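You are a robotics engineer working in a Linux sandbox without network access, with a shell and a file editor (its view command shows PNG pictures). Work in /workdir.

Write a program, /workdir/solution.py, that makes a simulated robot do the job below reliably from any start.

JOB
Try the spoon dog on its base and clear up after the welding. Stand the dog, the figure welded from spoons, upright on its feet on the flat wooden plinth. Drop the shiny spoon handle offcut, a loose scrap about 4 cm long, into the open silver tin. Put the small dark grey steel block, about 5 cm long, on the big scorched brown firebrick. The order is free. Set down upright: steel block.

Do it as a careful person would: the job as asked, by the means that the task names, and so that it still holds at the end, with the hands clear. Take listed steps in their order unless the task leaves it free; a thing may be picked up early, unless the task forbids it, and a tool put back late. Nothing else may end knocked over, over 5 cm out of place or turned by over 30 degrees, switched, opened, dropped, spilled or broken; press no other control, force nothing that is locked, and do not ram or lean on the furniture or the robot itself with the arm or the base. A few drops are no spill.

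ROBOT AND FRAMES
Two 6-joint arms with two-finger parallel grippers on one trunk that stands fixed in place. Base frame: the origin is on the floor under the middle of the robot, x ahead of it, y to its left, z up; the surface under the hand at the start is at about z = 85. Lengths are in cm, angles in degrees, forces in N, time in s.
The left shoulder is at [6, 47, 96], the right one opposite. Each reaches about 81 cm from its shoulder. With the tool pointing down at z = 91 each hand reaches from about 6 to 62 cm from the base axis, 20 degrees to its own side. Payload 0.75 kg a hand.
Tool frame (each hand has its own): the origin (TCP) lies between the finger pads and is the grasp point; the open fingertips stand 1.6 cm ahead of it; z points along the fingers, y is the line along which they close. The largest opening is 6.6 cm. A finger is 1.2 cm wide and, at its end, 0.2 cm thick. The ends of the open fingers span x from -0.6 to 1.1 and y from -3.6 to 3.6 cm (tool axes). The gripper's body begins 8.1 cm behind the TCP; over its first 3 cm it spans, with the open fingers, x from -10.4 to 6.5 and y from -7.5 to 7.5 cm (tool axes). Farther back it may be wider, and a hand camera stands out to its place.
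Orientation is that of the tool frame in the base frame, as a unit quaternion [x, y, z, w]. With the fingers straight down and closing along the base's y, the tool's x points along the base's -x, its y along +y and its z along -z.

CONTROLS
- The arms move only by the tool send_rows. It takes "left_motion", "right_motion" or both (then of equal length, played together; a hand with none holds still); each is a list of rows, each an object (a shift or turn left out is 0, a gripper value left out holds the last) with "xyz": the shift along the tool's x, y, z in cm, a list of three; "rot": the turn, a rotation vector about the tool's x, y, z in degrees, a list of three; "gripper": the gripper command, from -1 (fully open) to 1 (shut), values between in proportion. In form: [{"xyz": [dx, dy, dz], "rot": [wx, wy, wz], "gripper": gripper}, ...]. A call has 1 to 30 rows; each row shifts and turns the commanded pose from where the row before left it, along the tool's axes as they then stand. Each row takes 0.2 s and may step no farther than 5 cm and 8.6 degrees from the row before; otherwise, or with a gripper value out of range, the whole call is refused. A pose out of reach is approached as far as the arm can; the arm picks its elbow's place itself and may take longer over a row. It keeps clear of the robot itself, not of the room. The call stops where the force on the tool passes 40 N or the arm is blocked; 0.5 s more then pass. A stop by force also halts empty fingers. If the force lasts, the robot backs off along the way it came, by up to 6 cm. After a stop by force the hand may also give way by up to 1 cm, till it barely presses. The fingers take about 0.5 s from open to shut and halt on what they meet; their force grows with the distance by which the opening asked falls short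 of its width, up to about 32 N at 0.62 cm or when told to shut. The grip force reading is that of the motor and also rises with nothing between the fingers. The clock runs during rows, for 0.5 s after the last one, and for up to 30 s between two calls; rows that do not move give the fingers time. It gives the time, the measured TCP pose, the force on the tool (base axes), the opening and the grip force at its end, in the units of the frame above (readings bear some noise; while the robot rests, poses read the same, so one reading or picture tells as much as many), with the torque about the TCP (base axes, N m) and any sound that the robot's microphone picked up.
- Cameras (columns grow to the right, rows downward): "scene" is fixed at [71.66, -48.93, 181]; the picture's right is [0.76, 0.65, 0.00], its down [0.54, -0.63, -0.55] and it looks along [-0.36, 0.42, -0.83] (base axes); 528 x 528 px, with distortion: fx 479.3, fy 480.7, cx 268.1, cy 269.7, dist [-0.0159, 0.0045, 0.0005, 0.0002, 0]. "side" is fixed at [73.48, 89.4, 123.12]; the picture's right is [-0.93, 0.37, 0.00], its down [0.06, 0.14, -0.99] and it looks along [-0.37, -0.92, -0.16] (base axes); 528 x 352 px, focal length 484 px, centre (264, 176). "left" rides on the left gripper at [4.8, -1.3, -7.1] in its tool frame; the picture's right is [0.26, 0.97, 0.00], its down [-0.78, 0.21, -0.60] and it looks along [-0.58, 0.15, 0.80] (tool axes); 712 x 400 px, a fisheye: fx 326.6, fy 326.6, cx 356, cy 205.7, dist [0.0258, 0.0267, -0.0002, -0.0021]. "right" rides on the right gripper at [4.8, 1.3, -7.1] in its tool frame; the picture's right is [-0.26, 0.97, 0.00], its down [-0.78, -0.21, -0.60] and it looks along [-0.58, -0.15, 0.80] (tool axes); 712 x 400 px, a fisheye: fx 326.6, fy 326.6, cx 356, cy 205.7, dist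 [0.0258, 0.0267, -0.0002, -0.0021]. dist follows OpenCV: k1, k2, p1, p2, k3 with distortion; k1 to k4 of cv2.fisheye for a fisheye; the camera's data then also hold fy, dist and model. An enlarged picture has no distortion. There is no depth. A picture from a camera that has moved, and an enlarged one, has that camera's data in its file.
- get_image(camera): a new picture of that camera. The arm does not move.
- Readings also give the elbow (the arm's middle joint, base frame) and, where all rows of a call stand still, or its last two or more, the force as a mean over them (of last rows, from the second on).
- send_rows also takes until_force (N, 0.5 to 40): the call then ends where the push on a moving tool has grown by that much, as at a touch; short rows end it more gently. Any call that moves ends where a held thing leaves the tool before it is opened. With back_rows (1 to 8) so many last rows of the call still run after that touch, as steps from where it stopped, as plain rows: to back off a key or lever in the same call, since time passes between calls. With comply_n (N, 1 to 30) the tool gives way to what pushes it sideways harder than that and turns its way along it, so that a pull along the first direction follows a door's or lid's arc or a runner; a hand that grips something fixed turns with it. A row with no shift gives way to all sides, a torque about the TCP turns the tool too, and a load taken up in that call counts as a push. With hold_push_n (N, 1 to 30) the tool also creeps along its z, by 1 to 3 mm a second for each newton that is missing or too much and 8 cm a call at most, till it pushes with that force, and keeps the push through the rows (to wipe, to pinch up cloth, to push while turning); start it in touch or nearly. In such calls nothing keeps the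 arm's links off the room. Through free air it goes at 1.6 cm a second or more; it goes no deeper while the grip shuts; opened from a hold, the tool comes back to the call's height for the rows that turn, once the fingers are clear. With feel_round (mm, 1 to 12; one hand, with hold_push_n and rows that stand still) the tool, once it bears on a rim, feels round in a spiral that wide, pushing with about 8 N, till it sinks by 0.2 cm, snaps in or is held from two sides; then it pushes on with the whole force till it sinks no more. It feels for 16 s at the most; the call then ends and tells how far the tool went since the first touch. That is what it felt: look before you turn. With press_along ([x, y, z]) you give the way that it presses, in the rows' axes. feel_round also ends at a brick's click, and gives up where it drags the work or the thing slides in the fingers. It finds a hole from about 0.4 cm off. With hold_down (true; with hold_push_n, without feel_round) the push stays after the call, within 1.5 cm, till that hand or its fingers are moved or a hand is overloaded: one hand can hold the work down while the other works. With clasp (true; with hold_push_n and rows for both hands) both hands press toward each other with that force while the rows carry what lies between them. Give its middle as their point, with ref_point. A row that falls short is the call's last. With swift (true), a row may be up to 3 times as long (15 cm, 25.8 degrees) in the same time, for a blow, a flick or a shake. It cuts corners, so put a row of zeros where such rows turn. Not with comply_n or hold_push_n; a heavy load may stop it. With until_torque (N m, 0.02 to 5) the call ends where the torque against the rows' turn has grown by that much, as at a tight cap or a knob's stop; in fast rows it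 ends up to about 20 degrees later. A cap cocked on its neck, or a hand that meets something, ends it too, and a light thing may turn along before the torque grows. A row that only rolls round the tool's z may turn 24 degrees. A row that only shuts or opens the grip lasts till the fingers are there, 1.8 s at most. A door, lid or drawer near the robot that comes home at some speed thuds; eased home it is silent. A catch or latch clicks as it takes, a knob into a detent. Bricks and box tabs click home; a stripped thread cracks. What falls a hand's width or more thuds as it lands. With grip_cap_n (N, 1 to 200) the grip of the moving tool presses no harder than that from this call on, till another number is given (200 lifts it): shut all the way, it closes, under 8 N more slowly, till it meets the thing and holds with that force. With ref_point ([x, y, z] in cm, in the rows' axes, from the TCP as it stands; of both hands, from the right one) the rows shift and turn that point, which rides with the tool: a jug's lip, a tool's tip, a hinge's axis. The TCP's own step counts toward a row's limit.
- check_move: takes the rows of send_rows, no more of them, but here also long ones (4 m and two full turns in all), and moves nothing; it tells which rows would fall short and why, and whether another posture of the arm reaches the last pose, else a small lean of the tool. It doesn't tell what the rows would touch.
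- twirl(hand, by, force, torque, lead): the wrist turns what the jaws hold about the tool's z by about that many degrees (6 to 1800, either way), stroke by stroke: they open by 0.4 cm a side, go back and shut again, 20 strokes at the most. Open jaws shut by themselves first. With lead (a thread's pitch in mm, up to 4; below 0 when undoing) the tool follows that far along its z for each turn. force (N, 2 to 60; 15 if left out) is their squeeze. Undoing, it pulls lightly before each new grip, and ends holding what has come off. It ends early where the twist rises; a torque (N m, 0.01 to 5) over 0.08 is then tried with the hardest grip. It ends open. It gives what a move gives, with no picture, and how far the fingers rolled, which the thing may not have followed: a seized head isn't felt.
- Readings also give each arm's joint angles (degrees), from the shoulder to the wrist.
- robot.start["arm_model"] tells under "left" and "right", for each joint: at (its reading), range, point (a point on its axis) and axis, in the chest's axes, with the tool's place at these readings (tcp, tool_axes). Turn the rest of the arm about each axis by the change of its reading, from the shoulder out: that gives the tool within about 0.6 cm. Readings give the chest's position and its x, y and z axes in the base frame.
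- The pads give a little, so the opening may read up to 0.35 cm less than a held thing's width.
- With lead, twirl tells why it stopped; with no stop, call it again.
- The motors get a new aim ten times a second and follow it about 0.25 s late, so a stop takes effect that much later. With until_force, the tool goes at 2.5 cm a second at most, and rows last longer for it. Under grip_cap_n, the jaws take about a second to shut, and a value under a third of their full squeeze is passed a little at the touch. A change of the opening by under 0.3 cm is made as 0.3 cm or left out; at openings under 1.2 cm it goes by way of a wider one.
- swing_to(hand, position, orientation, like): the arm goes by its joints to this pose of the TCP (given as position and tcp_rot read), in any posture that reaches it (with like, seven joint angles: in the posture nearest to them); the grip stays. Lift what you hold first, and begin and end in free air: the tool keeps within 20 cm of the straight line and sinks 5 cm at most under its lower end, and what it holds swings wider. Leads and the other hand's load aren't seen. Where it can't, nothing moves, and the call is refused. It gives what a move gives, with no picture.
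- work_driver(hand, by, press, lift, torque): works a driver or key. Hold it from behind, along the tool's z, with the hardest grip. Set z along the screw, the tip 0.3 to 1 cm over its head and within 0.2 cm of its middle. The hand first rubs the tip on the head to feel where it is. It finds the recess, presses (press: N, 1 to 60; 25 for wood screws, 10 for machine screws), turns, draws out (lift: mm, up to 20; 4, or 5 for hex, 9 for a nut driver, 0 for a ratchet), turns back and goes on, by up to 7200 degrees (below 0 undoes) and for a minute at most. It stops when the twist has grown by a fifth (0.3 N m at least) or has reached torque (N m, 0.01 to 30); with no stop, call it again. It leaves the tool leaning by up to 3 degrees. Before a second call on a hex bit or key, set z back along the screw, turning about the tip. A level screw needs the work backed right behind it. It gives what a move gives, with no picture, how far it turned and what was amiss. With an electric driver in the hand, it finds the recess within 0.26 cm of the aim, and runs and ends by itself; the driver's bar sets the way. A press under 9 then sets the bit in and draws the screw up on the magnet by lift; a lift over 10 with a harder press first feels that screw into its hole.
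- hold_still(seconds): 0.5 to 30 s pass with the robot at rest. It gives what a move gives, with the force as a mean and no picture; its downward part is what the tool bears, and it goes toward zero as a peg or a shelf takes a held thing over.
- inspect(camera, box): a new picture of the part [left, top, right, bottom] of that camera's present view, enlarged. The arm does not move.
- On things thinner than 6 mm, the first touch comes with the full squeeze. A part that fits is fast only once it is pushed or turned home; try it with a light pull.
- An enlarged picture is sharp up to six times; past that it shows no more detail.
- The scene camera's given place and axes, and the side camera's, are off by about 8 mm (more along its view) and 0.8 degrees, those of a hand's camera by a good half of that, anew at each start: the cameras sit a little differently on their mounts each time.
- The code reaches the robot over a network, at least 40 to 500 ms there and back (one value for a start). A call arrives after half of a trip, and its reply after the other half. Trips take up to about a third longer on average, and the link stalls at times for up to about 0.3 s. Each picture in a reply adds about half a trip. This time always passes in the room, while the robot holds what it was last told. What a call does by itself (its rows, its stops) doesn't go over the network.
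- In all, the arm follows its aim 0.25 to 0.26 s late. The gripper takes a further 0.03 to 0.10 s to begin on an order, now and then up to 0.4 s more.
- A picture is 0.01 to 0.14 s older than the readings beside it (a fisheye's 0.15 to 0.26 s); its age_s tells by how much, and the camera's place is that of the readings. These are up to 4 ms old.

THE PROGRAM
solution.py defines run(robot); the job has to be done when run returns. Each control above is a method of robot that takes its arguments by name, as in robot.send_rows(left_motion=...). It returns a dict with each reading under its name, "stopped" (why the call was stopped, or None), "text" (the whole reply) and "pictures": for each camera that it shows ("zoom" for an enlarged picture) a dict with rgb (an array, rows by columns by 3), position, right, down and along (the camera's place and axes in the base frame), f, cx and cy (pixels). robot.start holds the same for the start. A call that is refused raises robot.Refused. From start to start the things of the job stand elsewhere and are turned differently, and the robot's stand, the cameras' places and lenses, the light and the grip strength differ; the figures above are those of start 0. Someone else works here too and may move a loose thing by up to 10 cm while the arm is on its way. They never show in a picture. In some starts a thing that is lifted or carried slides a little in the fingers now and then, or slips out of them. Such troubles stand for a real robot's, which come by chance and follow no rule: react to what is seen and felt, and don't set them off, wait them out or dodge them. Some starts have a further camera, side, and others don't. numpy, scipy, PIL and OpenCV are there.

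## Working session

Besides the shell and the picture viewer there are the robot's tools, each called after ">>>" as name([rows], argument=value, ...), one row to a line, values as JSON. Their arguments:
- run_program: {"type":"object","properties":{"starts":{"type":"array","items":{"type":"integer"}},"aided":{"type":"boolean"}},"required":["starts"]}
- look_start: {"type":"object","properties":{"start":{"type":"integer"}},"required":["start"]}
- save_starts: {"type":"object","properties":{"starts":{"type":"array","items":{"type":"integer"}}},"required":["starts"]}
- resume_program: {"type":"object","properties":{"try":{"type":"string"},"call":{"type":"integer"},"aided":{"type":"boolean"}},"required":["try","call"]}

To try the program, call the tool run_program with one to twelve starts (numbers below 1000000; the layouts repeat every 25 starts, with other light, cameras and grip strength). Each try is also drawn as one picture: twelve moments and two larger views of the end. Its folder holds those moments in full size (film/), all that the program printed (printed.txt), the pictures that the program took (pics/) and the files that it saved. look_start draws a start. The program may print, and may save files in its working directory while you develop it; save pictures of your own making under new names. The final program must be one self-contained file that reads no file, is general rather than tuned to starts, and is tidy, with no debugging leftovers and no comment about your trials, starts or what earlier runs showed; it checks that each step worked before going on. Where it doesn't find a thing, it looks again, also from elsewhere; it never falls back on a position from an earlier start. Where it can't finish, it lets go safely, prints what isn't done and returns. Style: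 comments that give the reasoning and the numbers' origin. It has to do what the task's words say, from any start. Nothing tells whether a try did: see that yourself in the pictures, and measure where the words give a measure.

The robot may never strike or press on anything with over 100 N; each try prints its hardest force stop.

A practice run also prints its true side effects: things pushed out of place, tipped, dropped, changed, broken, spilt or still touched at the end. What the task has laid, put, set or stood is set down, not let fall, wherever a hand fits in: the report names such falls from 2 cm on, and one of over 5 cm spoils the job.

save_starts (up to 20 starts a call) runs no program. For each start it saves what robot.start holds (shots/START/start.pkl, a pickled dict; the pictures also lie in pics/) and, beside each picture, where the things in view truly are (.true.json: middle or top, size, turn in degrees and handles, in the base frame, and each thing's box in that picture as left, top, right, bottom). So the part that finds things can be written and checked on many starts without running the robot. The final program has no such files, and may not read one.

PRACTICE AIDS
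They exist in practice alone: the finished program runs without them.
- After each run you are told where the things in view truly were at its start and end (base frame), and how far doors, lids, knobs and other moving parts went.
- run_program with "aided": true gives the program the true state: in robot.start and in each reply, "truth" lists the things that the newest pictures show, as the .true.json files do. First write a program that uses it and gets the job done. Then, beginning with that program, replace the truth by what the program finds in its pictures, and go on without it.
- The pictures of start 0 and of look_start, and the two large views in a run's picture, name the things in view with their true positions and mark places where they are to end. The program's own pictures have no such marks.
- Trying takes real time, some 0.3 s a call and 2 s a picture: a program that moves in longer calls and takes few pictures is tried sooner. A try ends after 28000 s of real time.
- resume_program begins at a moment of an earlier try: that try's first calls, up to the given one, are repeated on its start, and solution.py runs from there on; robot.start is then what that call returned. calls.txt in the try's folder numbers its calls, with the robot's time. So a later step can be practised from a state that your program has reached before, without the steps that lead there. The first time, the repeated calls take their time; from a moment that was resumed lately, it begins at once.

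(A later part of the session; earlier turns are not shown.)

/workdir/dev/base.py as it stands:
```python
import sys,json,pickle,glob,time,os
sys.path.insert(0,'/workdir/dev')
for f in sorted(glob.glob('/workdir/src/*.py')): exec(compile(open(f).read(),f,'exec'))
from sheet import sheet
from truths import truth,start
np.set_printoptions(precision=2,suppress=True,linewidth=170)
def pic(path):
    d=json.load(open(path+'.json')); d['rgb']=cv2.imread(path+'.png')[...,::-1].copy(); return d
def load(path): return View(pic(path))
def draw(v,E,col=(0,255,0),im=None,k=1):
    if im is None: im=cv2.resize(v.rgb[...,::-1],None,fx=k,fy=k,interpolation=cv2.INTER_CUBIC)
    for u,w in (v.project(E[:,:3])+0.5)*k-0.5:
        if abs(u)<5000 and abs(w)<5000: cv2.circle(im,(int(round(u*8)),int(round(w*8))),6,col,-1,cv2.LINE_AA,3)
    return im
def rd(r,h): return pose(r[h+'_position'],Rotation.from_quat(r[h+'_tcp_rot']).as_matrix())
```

```bash
cd /workdir && grep -n "should be" solution.py; sed -n 1690,2059p solution.py
```

```text
1672:        super().__init__(f"the {shape.name} is not where it should be")
        self.room = Room(robot)
        self.binned = False
        self.failed = {shape: [] for shape in BASES}

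    # ---- finding

    def survey(self):
        """Find the plate and the big things with the fixed camera, and the small ones with the hands' help."""
        room = self.room
        for arm in room.arms:  # out of the fixed camera's way, well above everything
            arm.follow([arm.home], 4)
        for swing in (0, 30, -30):  # an arm may hide the plate even so
            for arm in room.arms if swing else ():
                arm.follow([pose(arm.shoulder, turn(Z, swing * arm.sign)) @ shifted(arm.home, -arm.shoulder)], 4)
            views = room.find_plate(room.tiles())
            if views:
                break
        else:
            raise Trouble("the welding plate is not in sight")
        for shape, floor in ((TIN, BENCH), (DOG, PLATE_TOP), (PLINTH, PLATE_TOP), (BRICK, PLATE_TOP)):
            room.seek(shape, views, floors=[floor])
        room.bench.draw([view.without(room.parts(room.at)) for view in views])
        for arm, T in self.lookouts()[:2]:
            room.go(arm, T)
            views.append(arm.look(room.bench))
        for shape in (BLOCK, OFFCUT):
            room.seek(shape, views, floors=[PLATE_TOP])

    def lookouts(self):
        """Hand poses above everything from which to look over the bench, the most useful first."""
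        middle = self.room.bench.plate[:3, 3]
        # Place from the plate's middle, azimuth and tilt. A hand camera sees nothing behind
        # itself, so the first two stand over the plate's rear edge. The dog is 18.3 cm tall.
        spots = [(-16.5, -10, 0, 0), (-16.5, 16, 0, 0), (-12, 4, 0, 0), (-10, 28, -40, 0), (-10, -22, 40, 0),
                 (0, 14, 0, 15), (0, -10, 0, 15), (12, 16, 0, 30), (12, -12, 0, 30)]
        found = []
        for k, (x, y, azimuth, tilt) in enumerate(spots):
            arm = self.room.arms[1 - k if k < 2 else int(middle[1] + y < 0)]
            found.append((arm, reachable(arm, pose(middle + (x, y, 26), pointing(azimuth, tilt)))))
        return found

    def find(self, shape):
        """Look for a thing from one place after another.

        Much on the bench looks like a small thing from afar. So one is sought first where
        the fixed camera's picture has changed, then round where it was, then all over.
        """
        room = self.room
        last = room.at.get(shape)
        room.park(room.arms)
        tiles = room.tiles()
        room.review([other for other in room.at if other is not shape], tiles)
        changes = room.changes(tiles) if shape.small and last is not None else ()
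        room.upset = None if last is None else shape
        if room.seek(shape, tiles, last, 30, among=changes) and not shape.small:
            return
        lookouts = self.lookouts()
        if shape in room.at:  # a hand camera sees best what lies some 10 cm ahead of the fingers
            lookouts.sort(key=lambda one: np.hypot(*(one[1][:2, 3] + (10, 0) - room.at[shape][:2, 3])))
        for k, (arm, T) in enumerate(lookouts[:3] + lookouts):
            if k == 3 and shape.small:  # the three nearest lookouts did not find it near its last place
                last, changes, room.upset = None, (), None
            if room.route(arm, arm.tool, T, arm.gap)[1]:
                room.go(arm, T)
                views = tiles + [arm.look(room.bench)]
                if room.seek(shape, views, last, 30, among=changes):
                    return
                if changes and room.seek(shape, views, last, 10):  # the fixed camera may not see where it lies
                    return
        room.at.pop(shape, None)
        raise Trouble(f"the {shape.name} is nowhere to be seen")

    def views(self, arm, dog_rests=False):
        """What the fixed camera sees round the fingers, and what the hand sees.

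        A level hand may see too little of the bench to tell where it is; then the dog tells.
        """
        room = self.room
        hand = arm.look(room.bench)
        close = room.close_up(arm.tool[:3, 3] - 3 * Z, 24)
        if dog_rests and not arm.located and room.review([DOG], [close]).get(DOG, True):
            hand = arm.place(hand, partial(locate_by, DOG, room.at[DOG]))
        return [close, hand]

    def moved(self, since):
        """The things, of those given with their earlier poses, that prove to lie elsewhere or another way."""
        now = self.room.at
        return [shape for shape, T in since.items() if displaced(shape, T, now[shape])
                or shape.rest(T) is not shape.rest(now[shape]) or apart(T, now[shape])[1] > 120]

    def in_fingers(self, arm, shape, views):
        """Find a thing that is between the fingers; it may have slid or swung there."""
        T = self.room.at[shape]
        pinch = apply(inverse(T) @ arm.tool, PINCH)
        guesses = [pitched(T @ pose(slide), pinch, angle) for angle in range(-42, 43, 3)
                   for slide in (0 * X, X, -X, -0.5 * Z)]
        guesses += [pitched(T, (shape.soles[:, 0].max(), 0, 0), angle) for angle in range(3, 45, 3)]
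        guesses = sorted(guesses, key=lambda guess: -score(shape, views, guess))[:3] + [T]
        fits = [settle(shape, views, guess, (0.5, 0.5, 0.5, 0.06, 0.06, 0.06)) for guess in guesses]
        best, T = max(((score(shape, views, fit) + 0.1 * shape.enough * (fit is fits[-1]), fit) for fit in fits),
                      key=lambda match: match[0])
        found = best > 0.7 * shape.enough  # the fingers hide and shade a part of it
        if found:
            self.room.at[shape] = T
        return found

    # ---- handling

    def take(self, shape, leg):
        """Come up to the thing in stages, looking at each, and pinch it."""
        room, (arm, hold, _, _) = self.room, leg
        planned = dict(room.at)
        arm.open_to(hold.opening)
        room.go(arm, reachable(arm, backed(room.at[shape] @ hold.grip, 7)))
        for stage, distance in enumerate((3, 0, 0, 0, 0)):
            # Between the fingers a small thing is half hidden, and its outline would slide onto shadows.
            watched = room.at if stage < 2 else [] if shape.small else [shape]
            seen = room.review(watched, self.views(arm, shape is DOG))
            if not seen.get(shape, stage > 0):  # close up, the fingers may hide it
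                raise Lost(shape)
            room.upset = None
            moved = self.moved(planned)
            if moved:
                raise Trouble(f"the {moved[0].name} is not where it was")
            aim = backed(room.at[shape] @ hold.grip, distance)
            # Near enough is a third of the pads' width and a fifth of their length.
            if stage >= 2 and (np.abs((inverse(arm.tool) @ aim)[:3, 3]) < (0.4, 0.3, 0.25)).all():
                break
            if not arm.move(aim, 0.3 if distance else 0.18, 0.7):
                raise Trouble(f"the hand was stopped near the {shape.name}")
        if not arm.shut():
            raise Trouble(f"the fingers were stopped at the {shape.name}")
        if not arm.holding:
            raise Trouble(f"the fingers closed past the {shape.name}")

    def under(self, shape):
        """Where a thing that is in the air would lie if it came straight down."""
        T = self.room.at[shape]
        return shape.resting(T, self.room.ground(apply(T, shape.soles.mean(0)), shape))

    def grip(self, shape, arm):
        """The tool's pose in the thing's frame."""
        return inverse(self.room.at[shape]) @ arm.tool

    def with_load(self, shape, arm, move, *args):
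        """Make a move with a thing in the hand, and keep track of the thing."""
        grip = self.grip(shape, arm)
        result = move(*args)
        self.room.at[shape] = arm.tool @ inverse(grip)
        # The dog's back can slide in behind the pads, where shut fingers still carry it.
        if not arm.holding and not (shape is DOG and self.in_fingers(arm, DOG, self.views(arm))):
            self.room.at[shape] = self.under(shape)
            raise Lost(shape)
        return result

    def carry(self, shape, leg):
        """Bring the thing over the end of its leg, and return that leg as it then is."""
        room, arm, base, stops = self.room, leg.arm, BASES[shape], 0
        for _ in range(8):
            others = {other: T for other, T in room.at.items() if other is not shape}
            aim = self.over_end(shape, leg)
            arrived = self.with_load(shape, arm, room.travel, arm, aim, shape, self.grip(shape, arm))
            stops += not arrived
            if stops == 3:
                raise Trouble(f"the {arm.side} arm is stopped on its way with the {shape.name}")
            views = self.views(arm)
            self.in_fingers(arm, shape, views)
            if not room.review(others, views).get(base) and arrived and leg.last:  # moved, or hidden by the hand
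                if not room.seek(base, [room.close_up(others[base][:3, 3], 32)], others[base]):
                    raise Lost(base)
            aim = self.over_end(shape, leg)
            lowest = aim if shape is OFFCUT and leg.last else shifted(aim, -LIFT * Z)
            cramped = room.clearance(arm, lowest, arm.gap, room.obstacles(but=shape)).min() < -0.7
            if self.moved(others) or cramped or arm.slack(aim) < -2:
                leg = Planner(room, shape, holder=(arm, leg.hold._replace(grip=self.grip(shape, arm)))).leg()
            elif arrived and apart(arm.tool, aim)[0] < 1 and apart(arm.tool, aim)[1] < 4:
                return leg
        raise Trouble(f"the {shape.name} does not stay still in the fingers")

    def over_end(self, shape, leg):
        """The tool's pose before it lets go or lowers the thing, for the grip as it now is."""
        if shape is OFFCUT and leg.last:
            return leg.target
        place, grip = leg.target @ inverse(leg.hold.grip), self.grip(shape, leg.arm)
        if shape is DOG and lean(place) < 5:
            reared = pitched(place, apply(grip, PINCH), -REARING)
            place = shifted(reared, (place[2, 3] - apply(reared, DOG.soles)[:, 2].min()) * Z)
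        return shifted(place @ grip, LIFT * Z)

    def drop(self, arm):
        """Let the offcut fall into the tin."""
        room = self.room
        if depth_in(room.parts([TIN])[0], room.parts([OFFCUT])[0]).min() < 0.5:
            raise Trouble("the offcut is not over the tin's mouth")
        arm.open_to(3)
        if self.in_fingers(arm, OFFCUT, self.views(arm)):
            arm.open_to(FULL_GAP)
        del room.at[OFFCUT]
        self.binned = True

    def set_down(self, shape, leg):
        """Stand the thing on what is under it, and let go once it rests there."""
        room, arm = self.room, leg.arm
        rest = shifted(self.over_end(shape, leg), -LIFT * Z)
        if shape is DOG and lean(room.at[DOG]) < 20:
            self.with_load(shape, arm, arm.move, shifted(rest, 0.4 * Z), 0.2, 0.3, 2)
            self.let_down(arm)
        else:
            self.with_load(shape, arm, arm.move, shifted(rest, 0.8 * Z), 0.25, 0.4, 2)
            self.with_load(shape, arm, arm.press, rest, 4)  # twice the block's weight
            arm.relax()
        arm.open_to(leg.hold.opening)
        room.at[shape] = self.under(shape)

    def let_down(self, arm):
        """Ease the dog from its heels onto its soles.

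        Its weight is so near its toes that the least rocking throws it on its nose. So the
        fingers open while it still rears; it lies on the lower one, which then sinks slowly.
        They open only a little, for the back slides forward by 1.5 times that finger's drop.
        """
        room = self.room
        arm.open_to(1.5)
        heels = DOG.soles[:, 0].min()
        room.at[DOG] = pitched(shifted(room.at[DOG], -0.4 * Z), (heels, 0, 0), 2)  # as the finger gives way
        for _ in range(3):
            self.in_fingers(arm, DOG, self.views(arm))
            T = room.at[DOG]
            back = apply(T, DOG_PINCH)[2] - (DOG_PINCH[0] - heels) * T[2, 0]  # its height once the dog is level
            sink = apply(arm.tool, PINCH)[2] - back
            if sink < (0.35 if abs(pitch(T)) < 1.5 else 0):  # the back has 0.6 cm of play either way
                return
            arm.follow([shifted(arm.tool, -np.clip(sink, 0.3, 2) * Z)], 0.05)
            room.at[DOG] = pitched(T, DOG_PINCH, -pitch(T))
            room.at[DOG][2, 3] = back - DOG_PINCH[2]

    def withdraw(self, arm):
        """Draw the open hand back along its fingers."""
        arm.follow([reachable(arm, backed(arm.tool, distance)) for distance in (3, 7)], 1.0)

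    def done(self, shape):
        """Whether a thing, as last seen, is where it belongs: upright, and wholly and well on its base."""
        if shape is OFFCUT:
            return self.binned
        room, base = self.room, BASES[shape]
        if shape not in room.at or base not in room.at:
            return False
        T, corners = room.at[shape], room.parts([base])[0]
        return (abs(T[2, 3] - room.top(base)) < 0.5 and lean(T) < 5
                and stands_on(corners, shape, T, 0.1) and depth_in(corners, T[:3, 3]) > 2.5)

    def put_back(self, shape, leg, origin):
        """Take the tool back to its origin and leave the thing there or, with no way there, where it is."""
        arm, hold = leg.arm, leg.hold._replace(grip=self.grip(shape, leg.arm))

        def grounded(T):
            corners = apply(T @ inverse(hold.grip), shape.outermost)
            return Leg(arm, hold, shifted(T, -(corners[:, 2] - self.room.ground(corners)).min() * Z), False)

        try:
            leg = self.carry(shape, grounded(origin))
        except Trouble:
            leg = grounded(arm.tool)
        if arm.holding:
            self.leave(shape, leg)

    def leave(self, shape, leg):
        if shape is OFFCUT and leg.last:
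            self.drop(leg.arm)
        else:
            self.set_down(shape, leg)

    def shift(self, shape, leg):
        """Take the thing, carry it and leave it; whatever happens, the hand ends open and drawn back."""
        room, arm = self.room, leg.arm
        origin = None
        try:
            self.take(shape, leg)
            origin = arm.tool
            self.leave(shape, self.carry(shape, leg))
        except Trouble:
            if origin is not None and arm.holding:
                self.put_back(shape, leg, origin)
            raise
        finally:
            arm.open_to(max(arm.gap, leg.hold.opening))
            self.withdraw(arm)
        if shape in room.at:  # it may have toppled; a block on its side looks much like one that stands
            room.upset = None if shape is OFFCUT else shape
            seen, room.upset = room.review([shape], self.views(arm)), None
            if not seen.get(shape):
                raise Lost(shape)

    def deliver(self, shape):
        """Get one thing to its base, in at most six carries or attempts."""
        room = self.room
        for _ in range(6):
            for needed in (BASES[shape], shape):
                if needed not in room.at and not self.done(shape):
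                    self.find(needed)
            if self.done(shape):
                return
            try:
                leg = Planner(room, shape, self.failed[shape]).leg()
            except Trouble:  # it may not lie where it is thought to
                self.find(shape)
                leg = Planner(room, shape, self.failed[shape]).leg()
            try:
                self.shift(shape, leg)
            except Trouble as trouble:
                print(trouble)
                self.failed[shape].append(leg)
                if isinstance(trouble, Lost):
                    self.find(trouble.shape)

    def order(self):
        """The things still to do, in the order that plans best: each may be in another's way."""
        plans = {}

        def rehearsal(order):
            room, total, shifts = copy.copy(self.room), 0, set()
            room.at = dict(room.at)
            for k, shape in enumerate(order):
                key = shape, frozenset(shifts)
                if key not in plans:
                    known = shape in room.at and BASES[shape] in room.at
                    plans[key] = Planner(room, shape).plan() if known else (np.inf, None)
                cost, legs = plans[key]
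                total += cost if legs else 100 - k  # what cannot be done yet is best left till last
                if legs:
                    shifts.add(shape)
                    room.at[shape] = legs[-1].target @ inverse(legs[-1].hold.grip)
                    if shape is OFFCUT:
                        del room.at[shape]
            return total

        return min(permutations(shape for shape in BASES if not self.done(shape)), key=rehearsal)

    def check(self):
        """With the hands clear, look once more at what has been set down or dropped."""
        room = self.room
        room.park(room.arms)
        tiles = room.tiles()
        seen = room.review(room.at, tiles)
        if self.binned and TIN in room.at:  # the tin's floor is out of sight, but an offcut that missed it is not
            room.upset = OFFCUT
            self.binned = not room.seek(OFFCUT, tiles, room.at[TIN], 18, among=room.changes(tiles))
        for shape in (DOG, BLOCK):
            if not seen.get(shape) and self.done(shape):
                self.find(shape)
        room.park(room.arms)


def run(robot):
    job = Job(robot)
    try:
        job.survey()
        for _ in range(2):  # what cannot be done at first may be once the rest is out of the way
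            for shape in job.order():
                try:
                    job.deliver(shape)
                except Trouble as trouble:
                    print(trouble)
            job.check()
            if all(job.done(shape) for shape in BASES):
                break
    except Trouble as trouble:
        print(trouble)
    for shape, base in BASES.items():
        print(f"{shape.name} to the {base.name}: {'done' if job.done(shape) else 'NOT done'}")
```

View /workdir/runs/063_start1075/film.png

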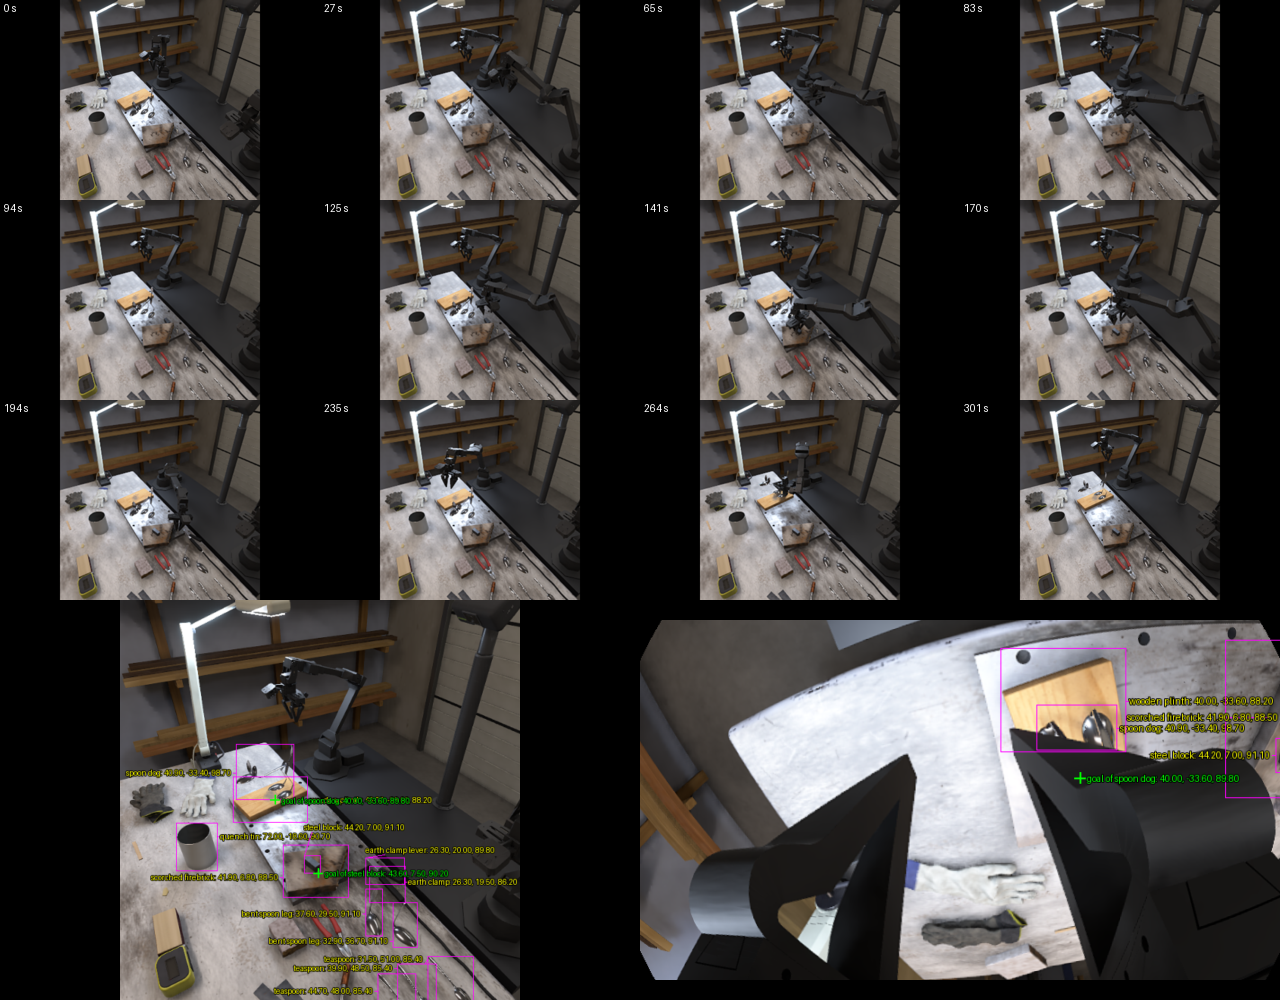

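```bash
cd /workdir && cat dev/q70.py; cat runs/063_start1075/calls.txt | cut -c1-150; ls runs/063_start1075/pics | grep png | tr '\n' ' '
```

```text
from base import *
d=f'/workdir/runs/{sys.argv[1]}/pics/'
names=sorted(f for f in os.listdir(d) if f.endswith('.png') and ('left' in f or 'right' in f) and not f.startswith('000'))[int(sys.argv[2]):int(sys.argv[3])]
ims=[]
for n in names:
    im=cv2.imread(d+n); im=(255*(im/255.)**0.75).astype(np.uint8); im=cv2.resize(im,(400,225),interpolation=cv2.INTER_AREA); cv2.putText(im,n[:-4],(4,16),0,.5,(0,255,255),1); ims.append(im)
while len(ims)%4: ims.append(ims[0]*0)
cv2.imwrite('../view/a.png',np.vstack([np.hstack(ims[i:i+4]) for i in range(0,len(ims),4)]))
1 2.4 s send_rows
2 4.9 s send_rows
3 5.1 s inspect
4 5.4 s inspect
5 5.8 s inspect
6 6.0 s inspect
7 6.4 s inspect
8 17.7 s send_rows
9 17.9 s get_image
10 21.7 s send_rows
11 26.7 s send_rows
12 26.9 s get_image
13 58.7 s send_rows
14 65.3 s send_rows
15 65.5 s get_image
16 66.0 s inspect
17 69.8 s send_rows
18 70.0 s get_image
19 70.4 s inspect
20 73.7 s send_rows
21 75.1 s send_rows
22 76.4 s send_rows
23 76.6 s get_image
24 77.0 s inspect
25 78.8 s send_rows
26 82.7 s send_rows
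27 85.3 s send_rows
28 88.2 s send_rows
29 94.2 s send_rows
30 94.4 s inspect
31 94.7 s inspect
32 95.0 s inspect
33 95.3 s inspect
34 95.6 s inspect
35 104.3 s send_rows
36 104.5 s get_image
37 119.0 s send_rows
38 125.2 s send_rows
39 125.4 s get_image
40 126.0 s inspect
41 130.0 s send_rows
42 130.2 s get_image
43 130.7 s inspect
44 134.2 s send_rows
45 134.4 s get_image
46 134.8 s inspect
47 136.8 s send_rows
48 141.5 s send_rows
49 141.7 s get_image
50 142.2 s inspect
51 145.3 s send_rows
52 145.5 s get_image
53 146.1 s inspect
54 149.2 s send_rows
55 152.1 s send_rows
56 153.4 s send_rows
57 155.1 s send_rows
58 156.6 s send_rows
59 159.6 s send_rows
60 159.8 s get_image
61 160.5 s inspect
62 169.9 s send_rows
63 176.2 s send_rows
64 183.5 s send_rows
65 183.7 s get_image
66 184.3 s inspect
67 188.0 s send_rows
68 188.2 s get_image
69 188.7 s inspect
70 192.0 s send_rows
71 192.2 s get_image
72 192.5 s inspect
73 194.4 s send_rows
74 202.8 s send_rows
75 209.4 s send_rows
76 211.9 s send_rows
77 212.1 s get_image
78 212.9 s inspect
79 216.5 s send_rows
80 216.7 s get_image
81 217.5 s inspect
82 221.8 s send_rows
83 224.7 s send_rows
84 227.4 s send_rows
85 234.7 s send_rows
86 241.4 s send_rows
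87 247.1 s send_rows
88 247.3 s get_image
89 247.8 s inspect
90 251.3 s send_rows
91 251.6 s get_image
92 252.0 s inspect
93 255.0 s send_rows
94 256.3 s send_rows
95 256.4 s get_image
96 256.9 s inspect
97 259.0 s send_rows
98 264.1 s send_rows
99 264.2 s get_image
100 264.8 s inspect
101 267.3 s send_rows
102 269.0 s send_rows
103 269.2 s get_image
104 269.7 s inspect
105 276.6 s send_rows
106 278.9 s send_rows
107 279.1 s get_image
108 279.6 s inspect
109 281.5 s send_rows
110 283.0 s send_rows
111 285.8 s send_rows
112 285.9 s get_image
113 286.4 s inspect
114 295.2 s send_rows
115 299.5 s send_rows
116 299.7 s inspect
117 300.0 s inspect
118 300.3 s inspect
119 300.6 s inspect
120 300.9 s inspect
000_left.png 000_right.png 000_scene.png 000_side.png 003_zoom.png 005_zoom.png 006_zoom.png 007_zoom.png 008_zoom.png 011_right.png 015_left.png 020_left.png 021_zoom.png 023_left.png 024_zoom.png 030_left.png 031_zoom.png 040_zoom.png 041_zoom.png 042_zoom.png 043_zoom.png 044_zoom.png 047_left.png 052_left.png 053_zoom.png 055_left.png 056_zoom.png 059_left.png 060_zoom.png 064_left.png 065_zoom.png 067_left.png 068_zoom.png 077_left.png 078_zoom.png 084_right.png 085_zoom.png 087_right.png 088_zoom.png 090_right.png 091_zoom.png 098_right.png 099_zoom.png 101_right.png 102_zoom.png 112_right.png 113_zoom.png 115_right.png 116_zoom.png 119_right.png 120_zoom.png 124_right.png 125_zoom.png 128_right.png 129_zoom.png 133_right.png 134_zoom.png 138_right.png 139_zoom.png 143_zoom.png 144_zoom.png 145_zoom.png 146_zoom.png 147_zoom.png 
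```

```bash
cd /workdir/dev && python3 q70.py 063_start1075 0 24
```

```text
(no output)
```

View /workdir/view/a.png

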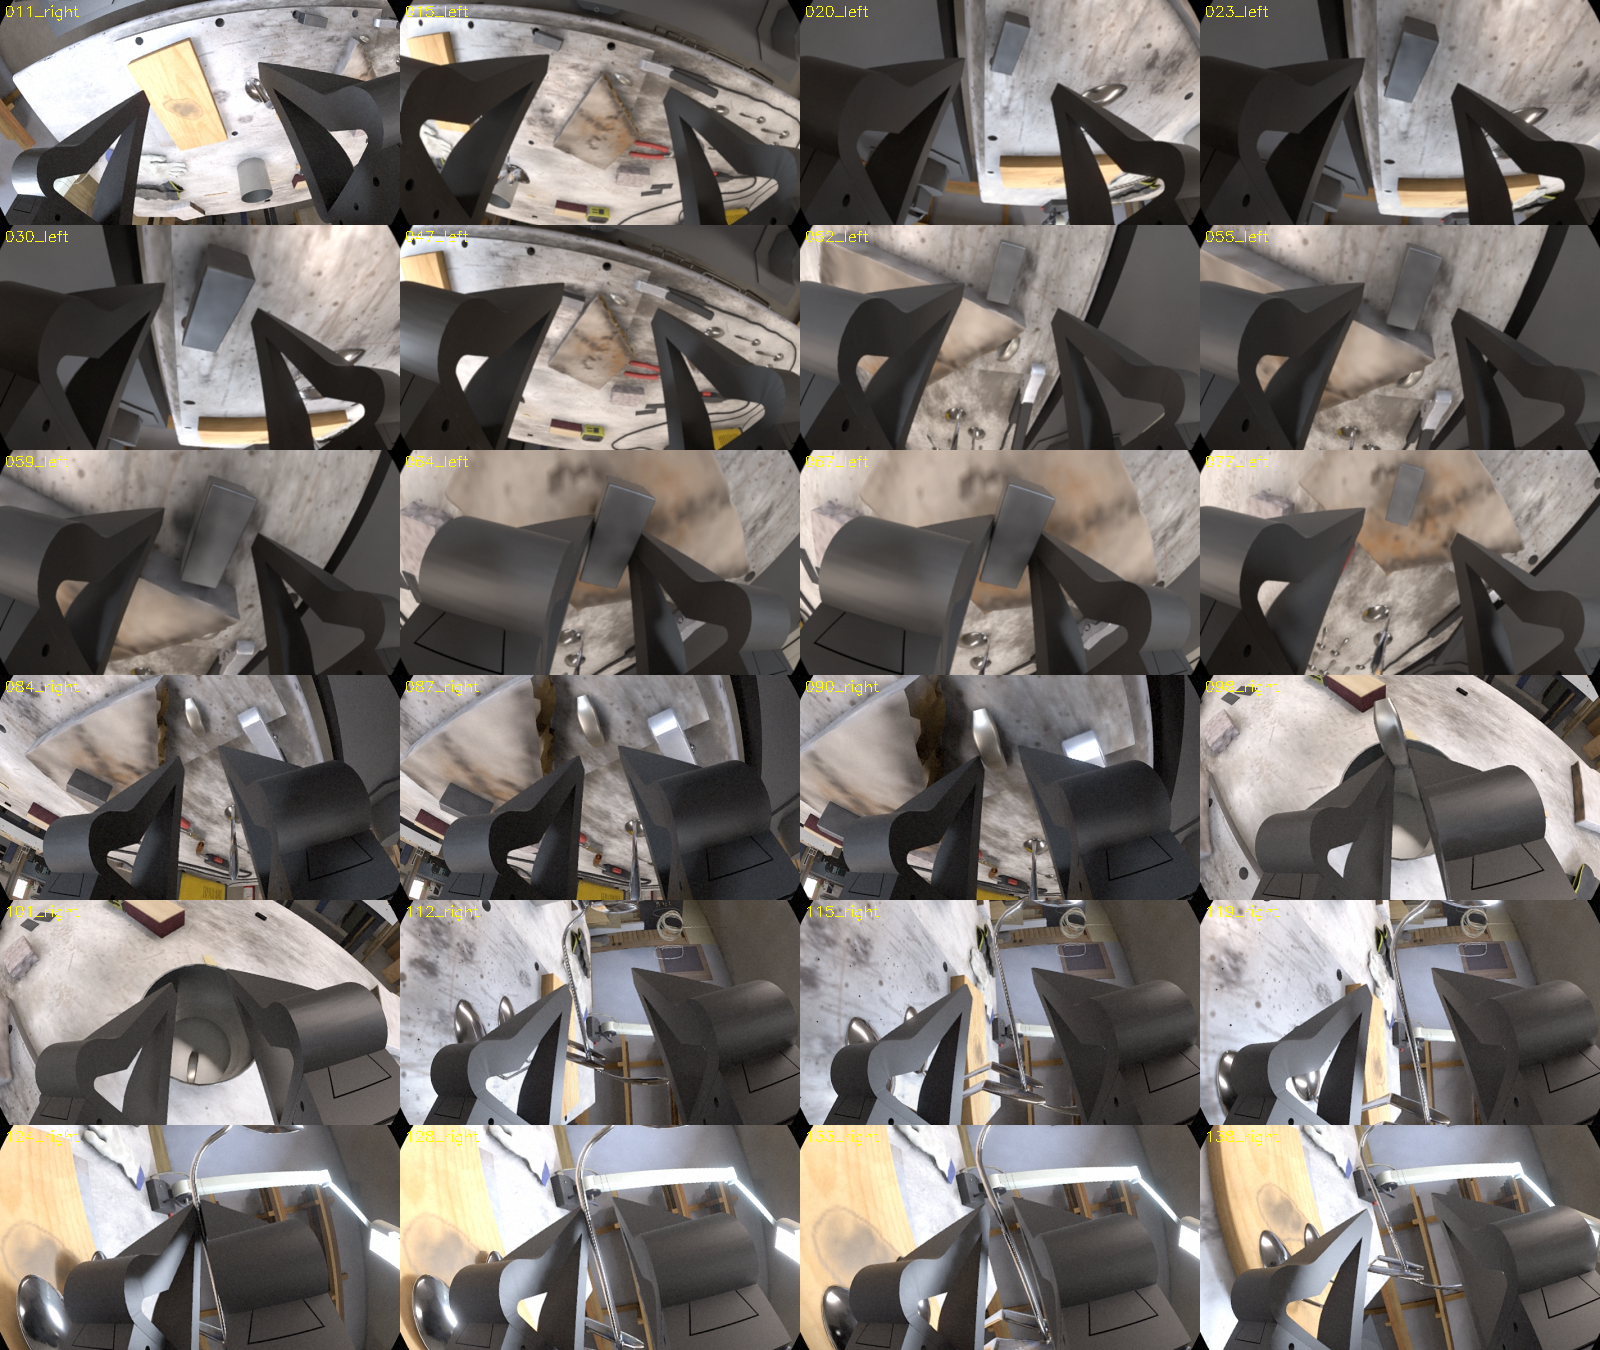

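```bash
cd /workdir/dev && for s in 1073 1080 1081; do python3 q70.py 063_start$s 0 16; cp ../view/a.png ../view/a$s.png; done; cat ../runs/063_start1073/printed.txt
```

```text
the firebrick is not where it was
the steel block is not where it should be
spoon dog to the plinth: done
steel block to the firebrick: done
offcut to the tin: done
```

View /workdir/view/a1073.png

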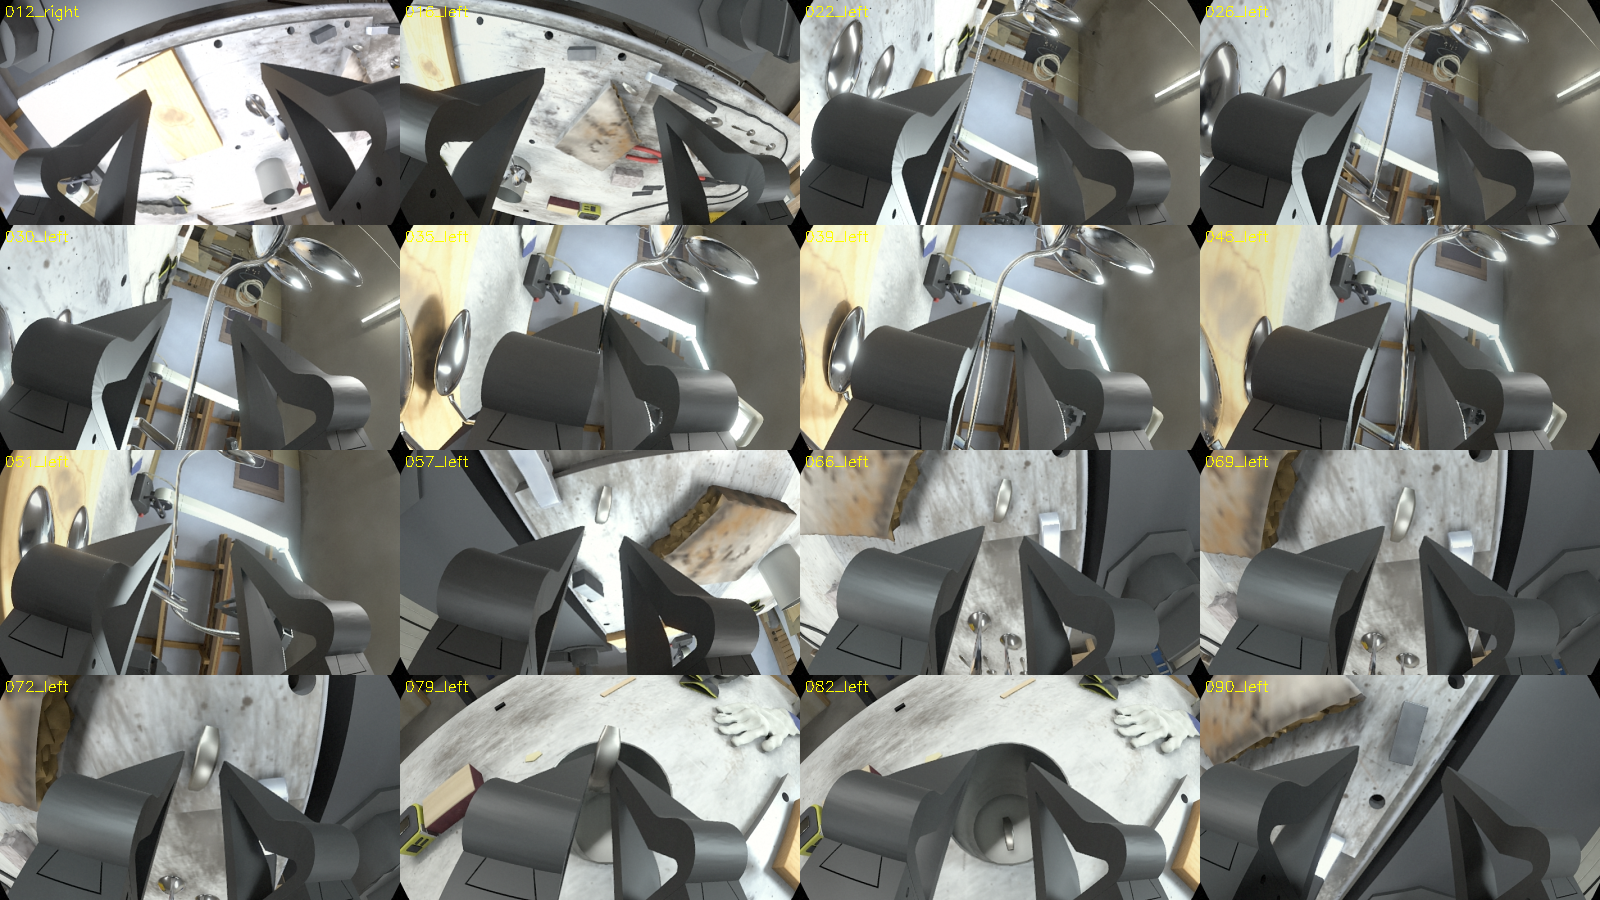

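View /workdir/view/a1080.png

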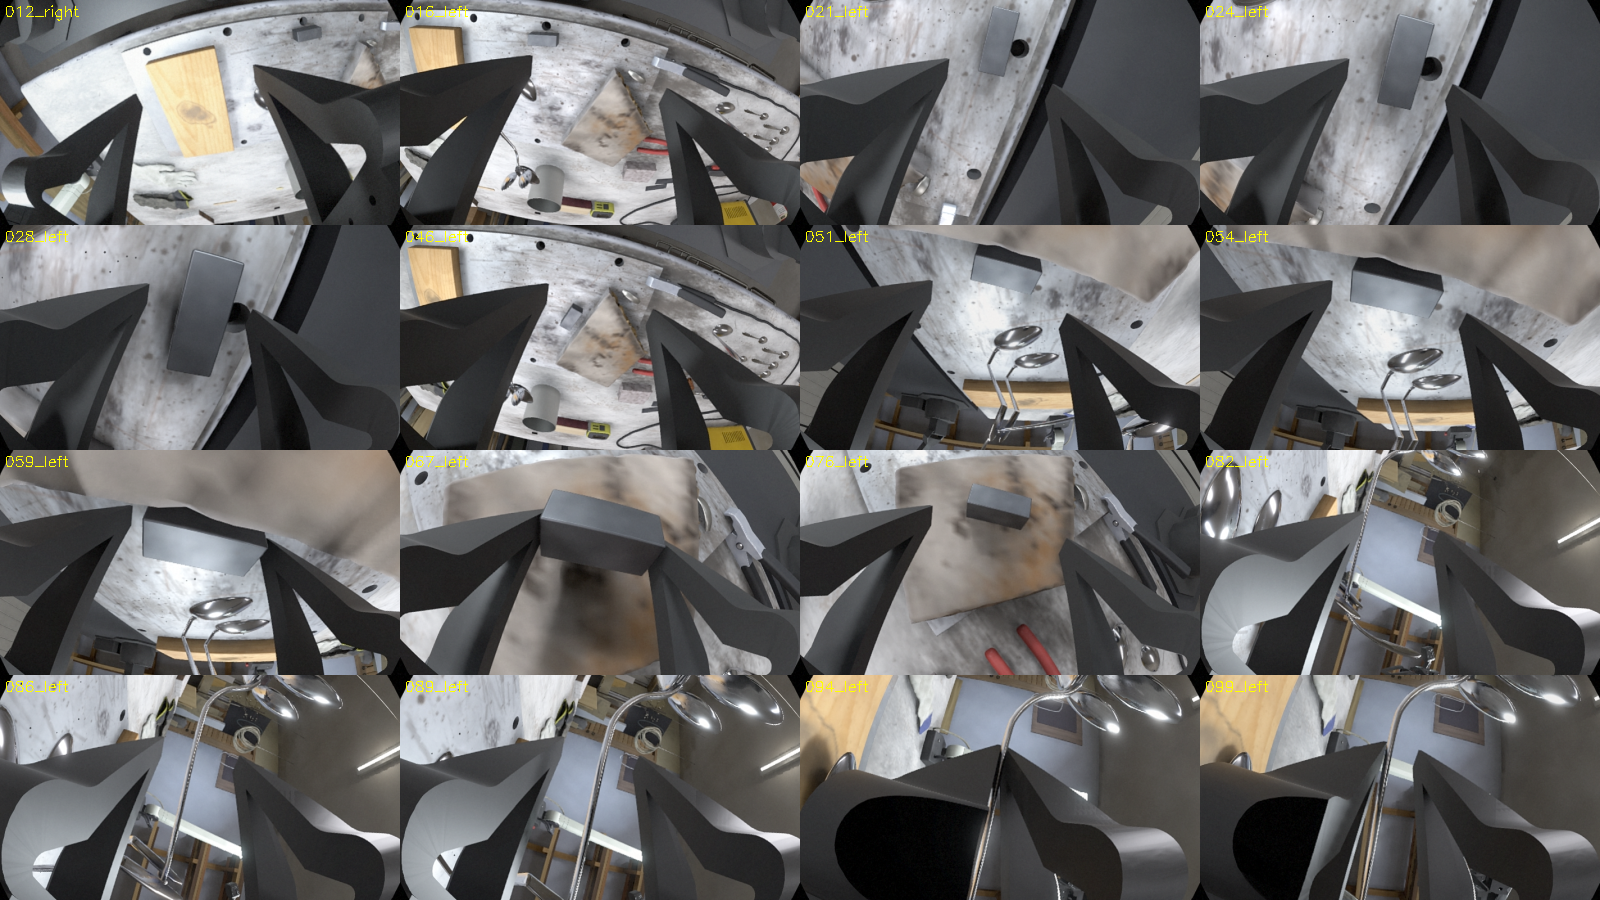

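View /workdir/view/a1081.png

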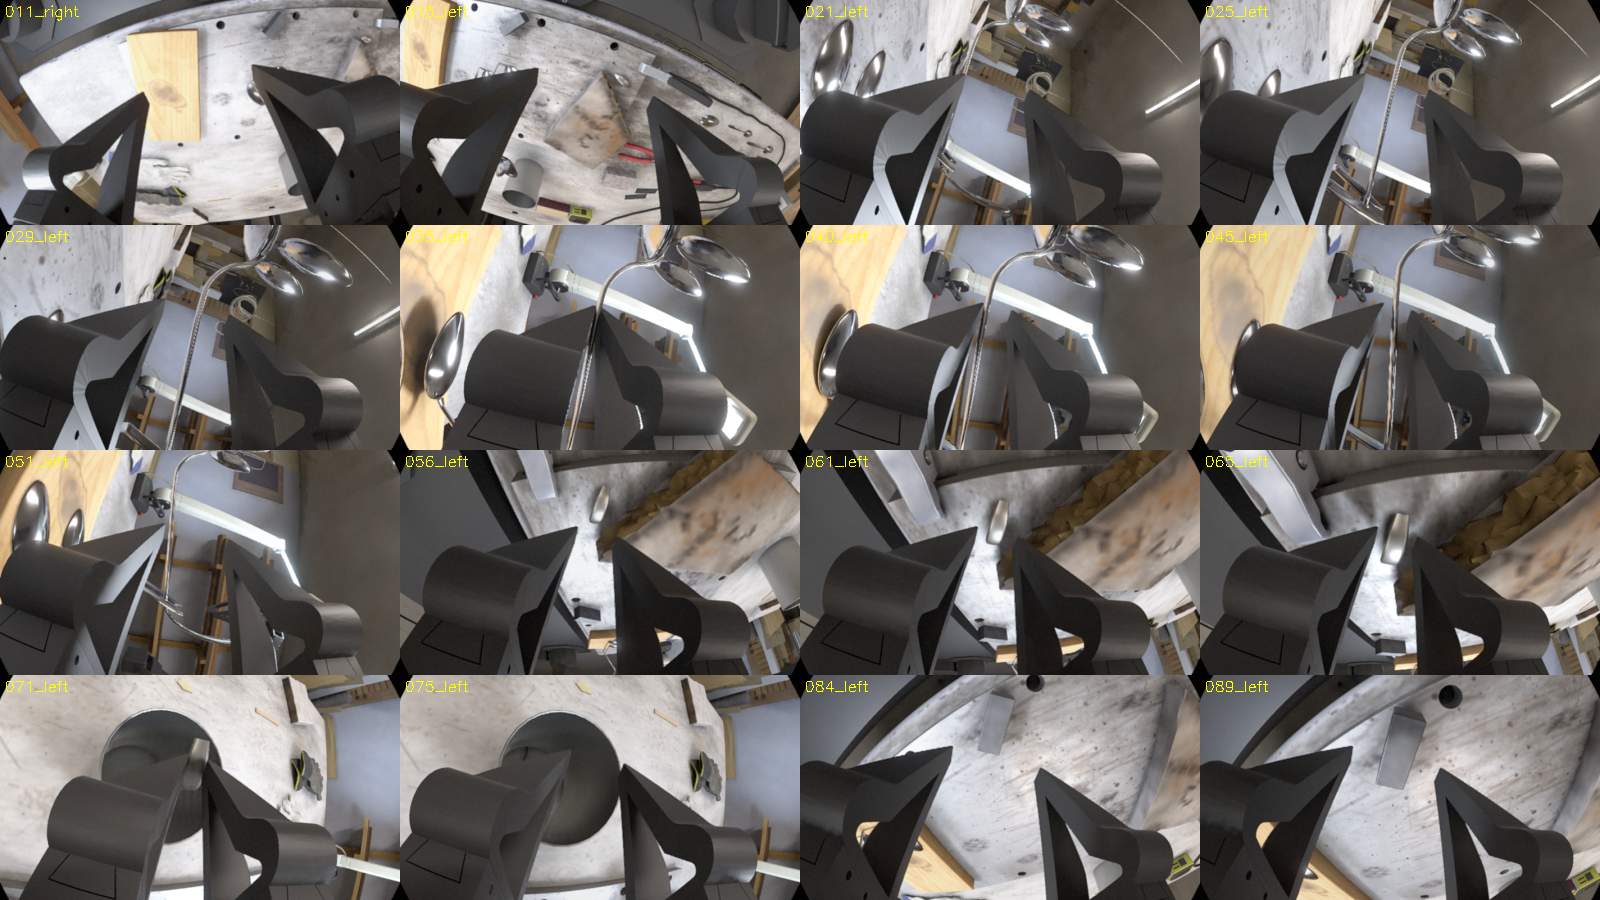

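```bash
cd /workdir/dev && python3 q70.py 063_start1073 15 27; cp ../view/a.png ../view/a1073.png; python3 q70.py 063_start1081 14 26; cp ../view/a.png ../view/a1081.png; python3 -c "
import cv2,numpy as np
a=cv2.imread('../view/a1073.png');b=cv2.imread('../view/a1081.png');cv2.imwrite('../view/a.png',np.vstack([a,b]))"
```

```text
(no output)
```

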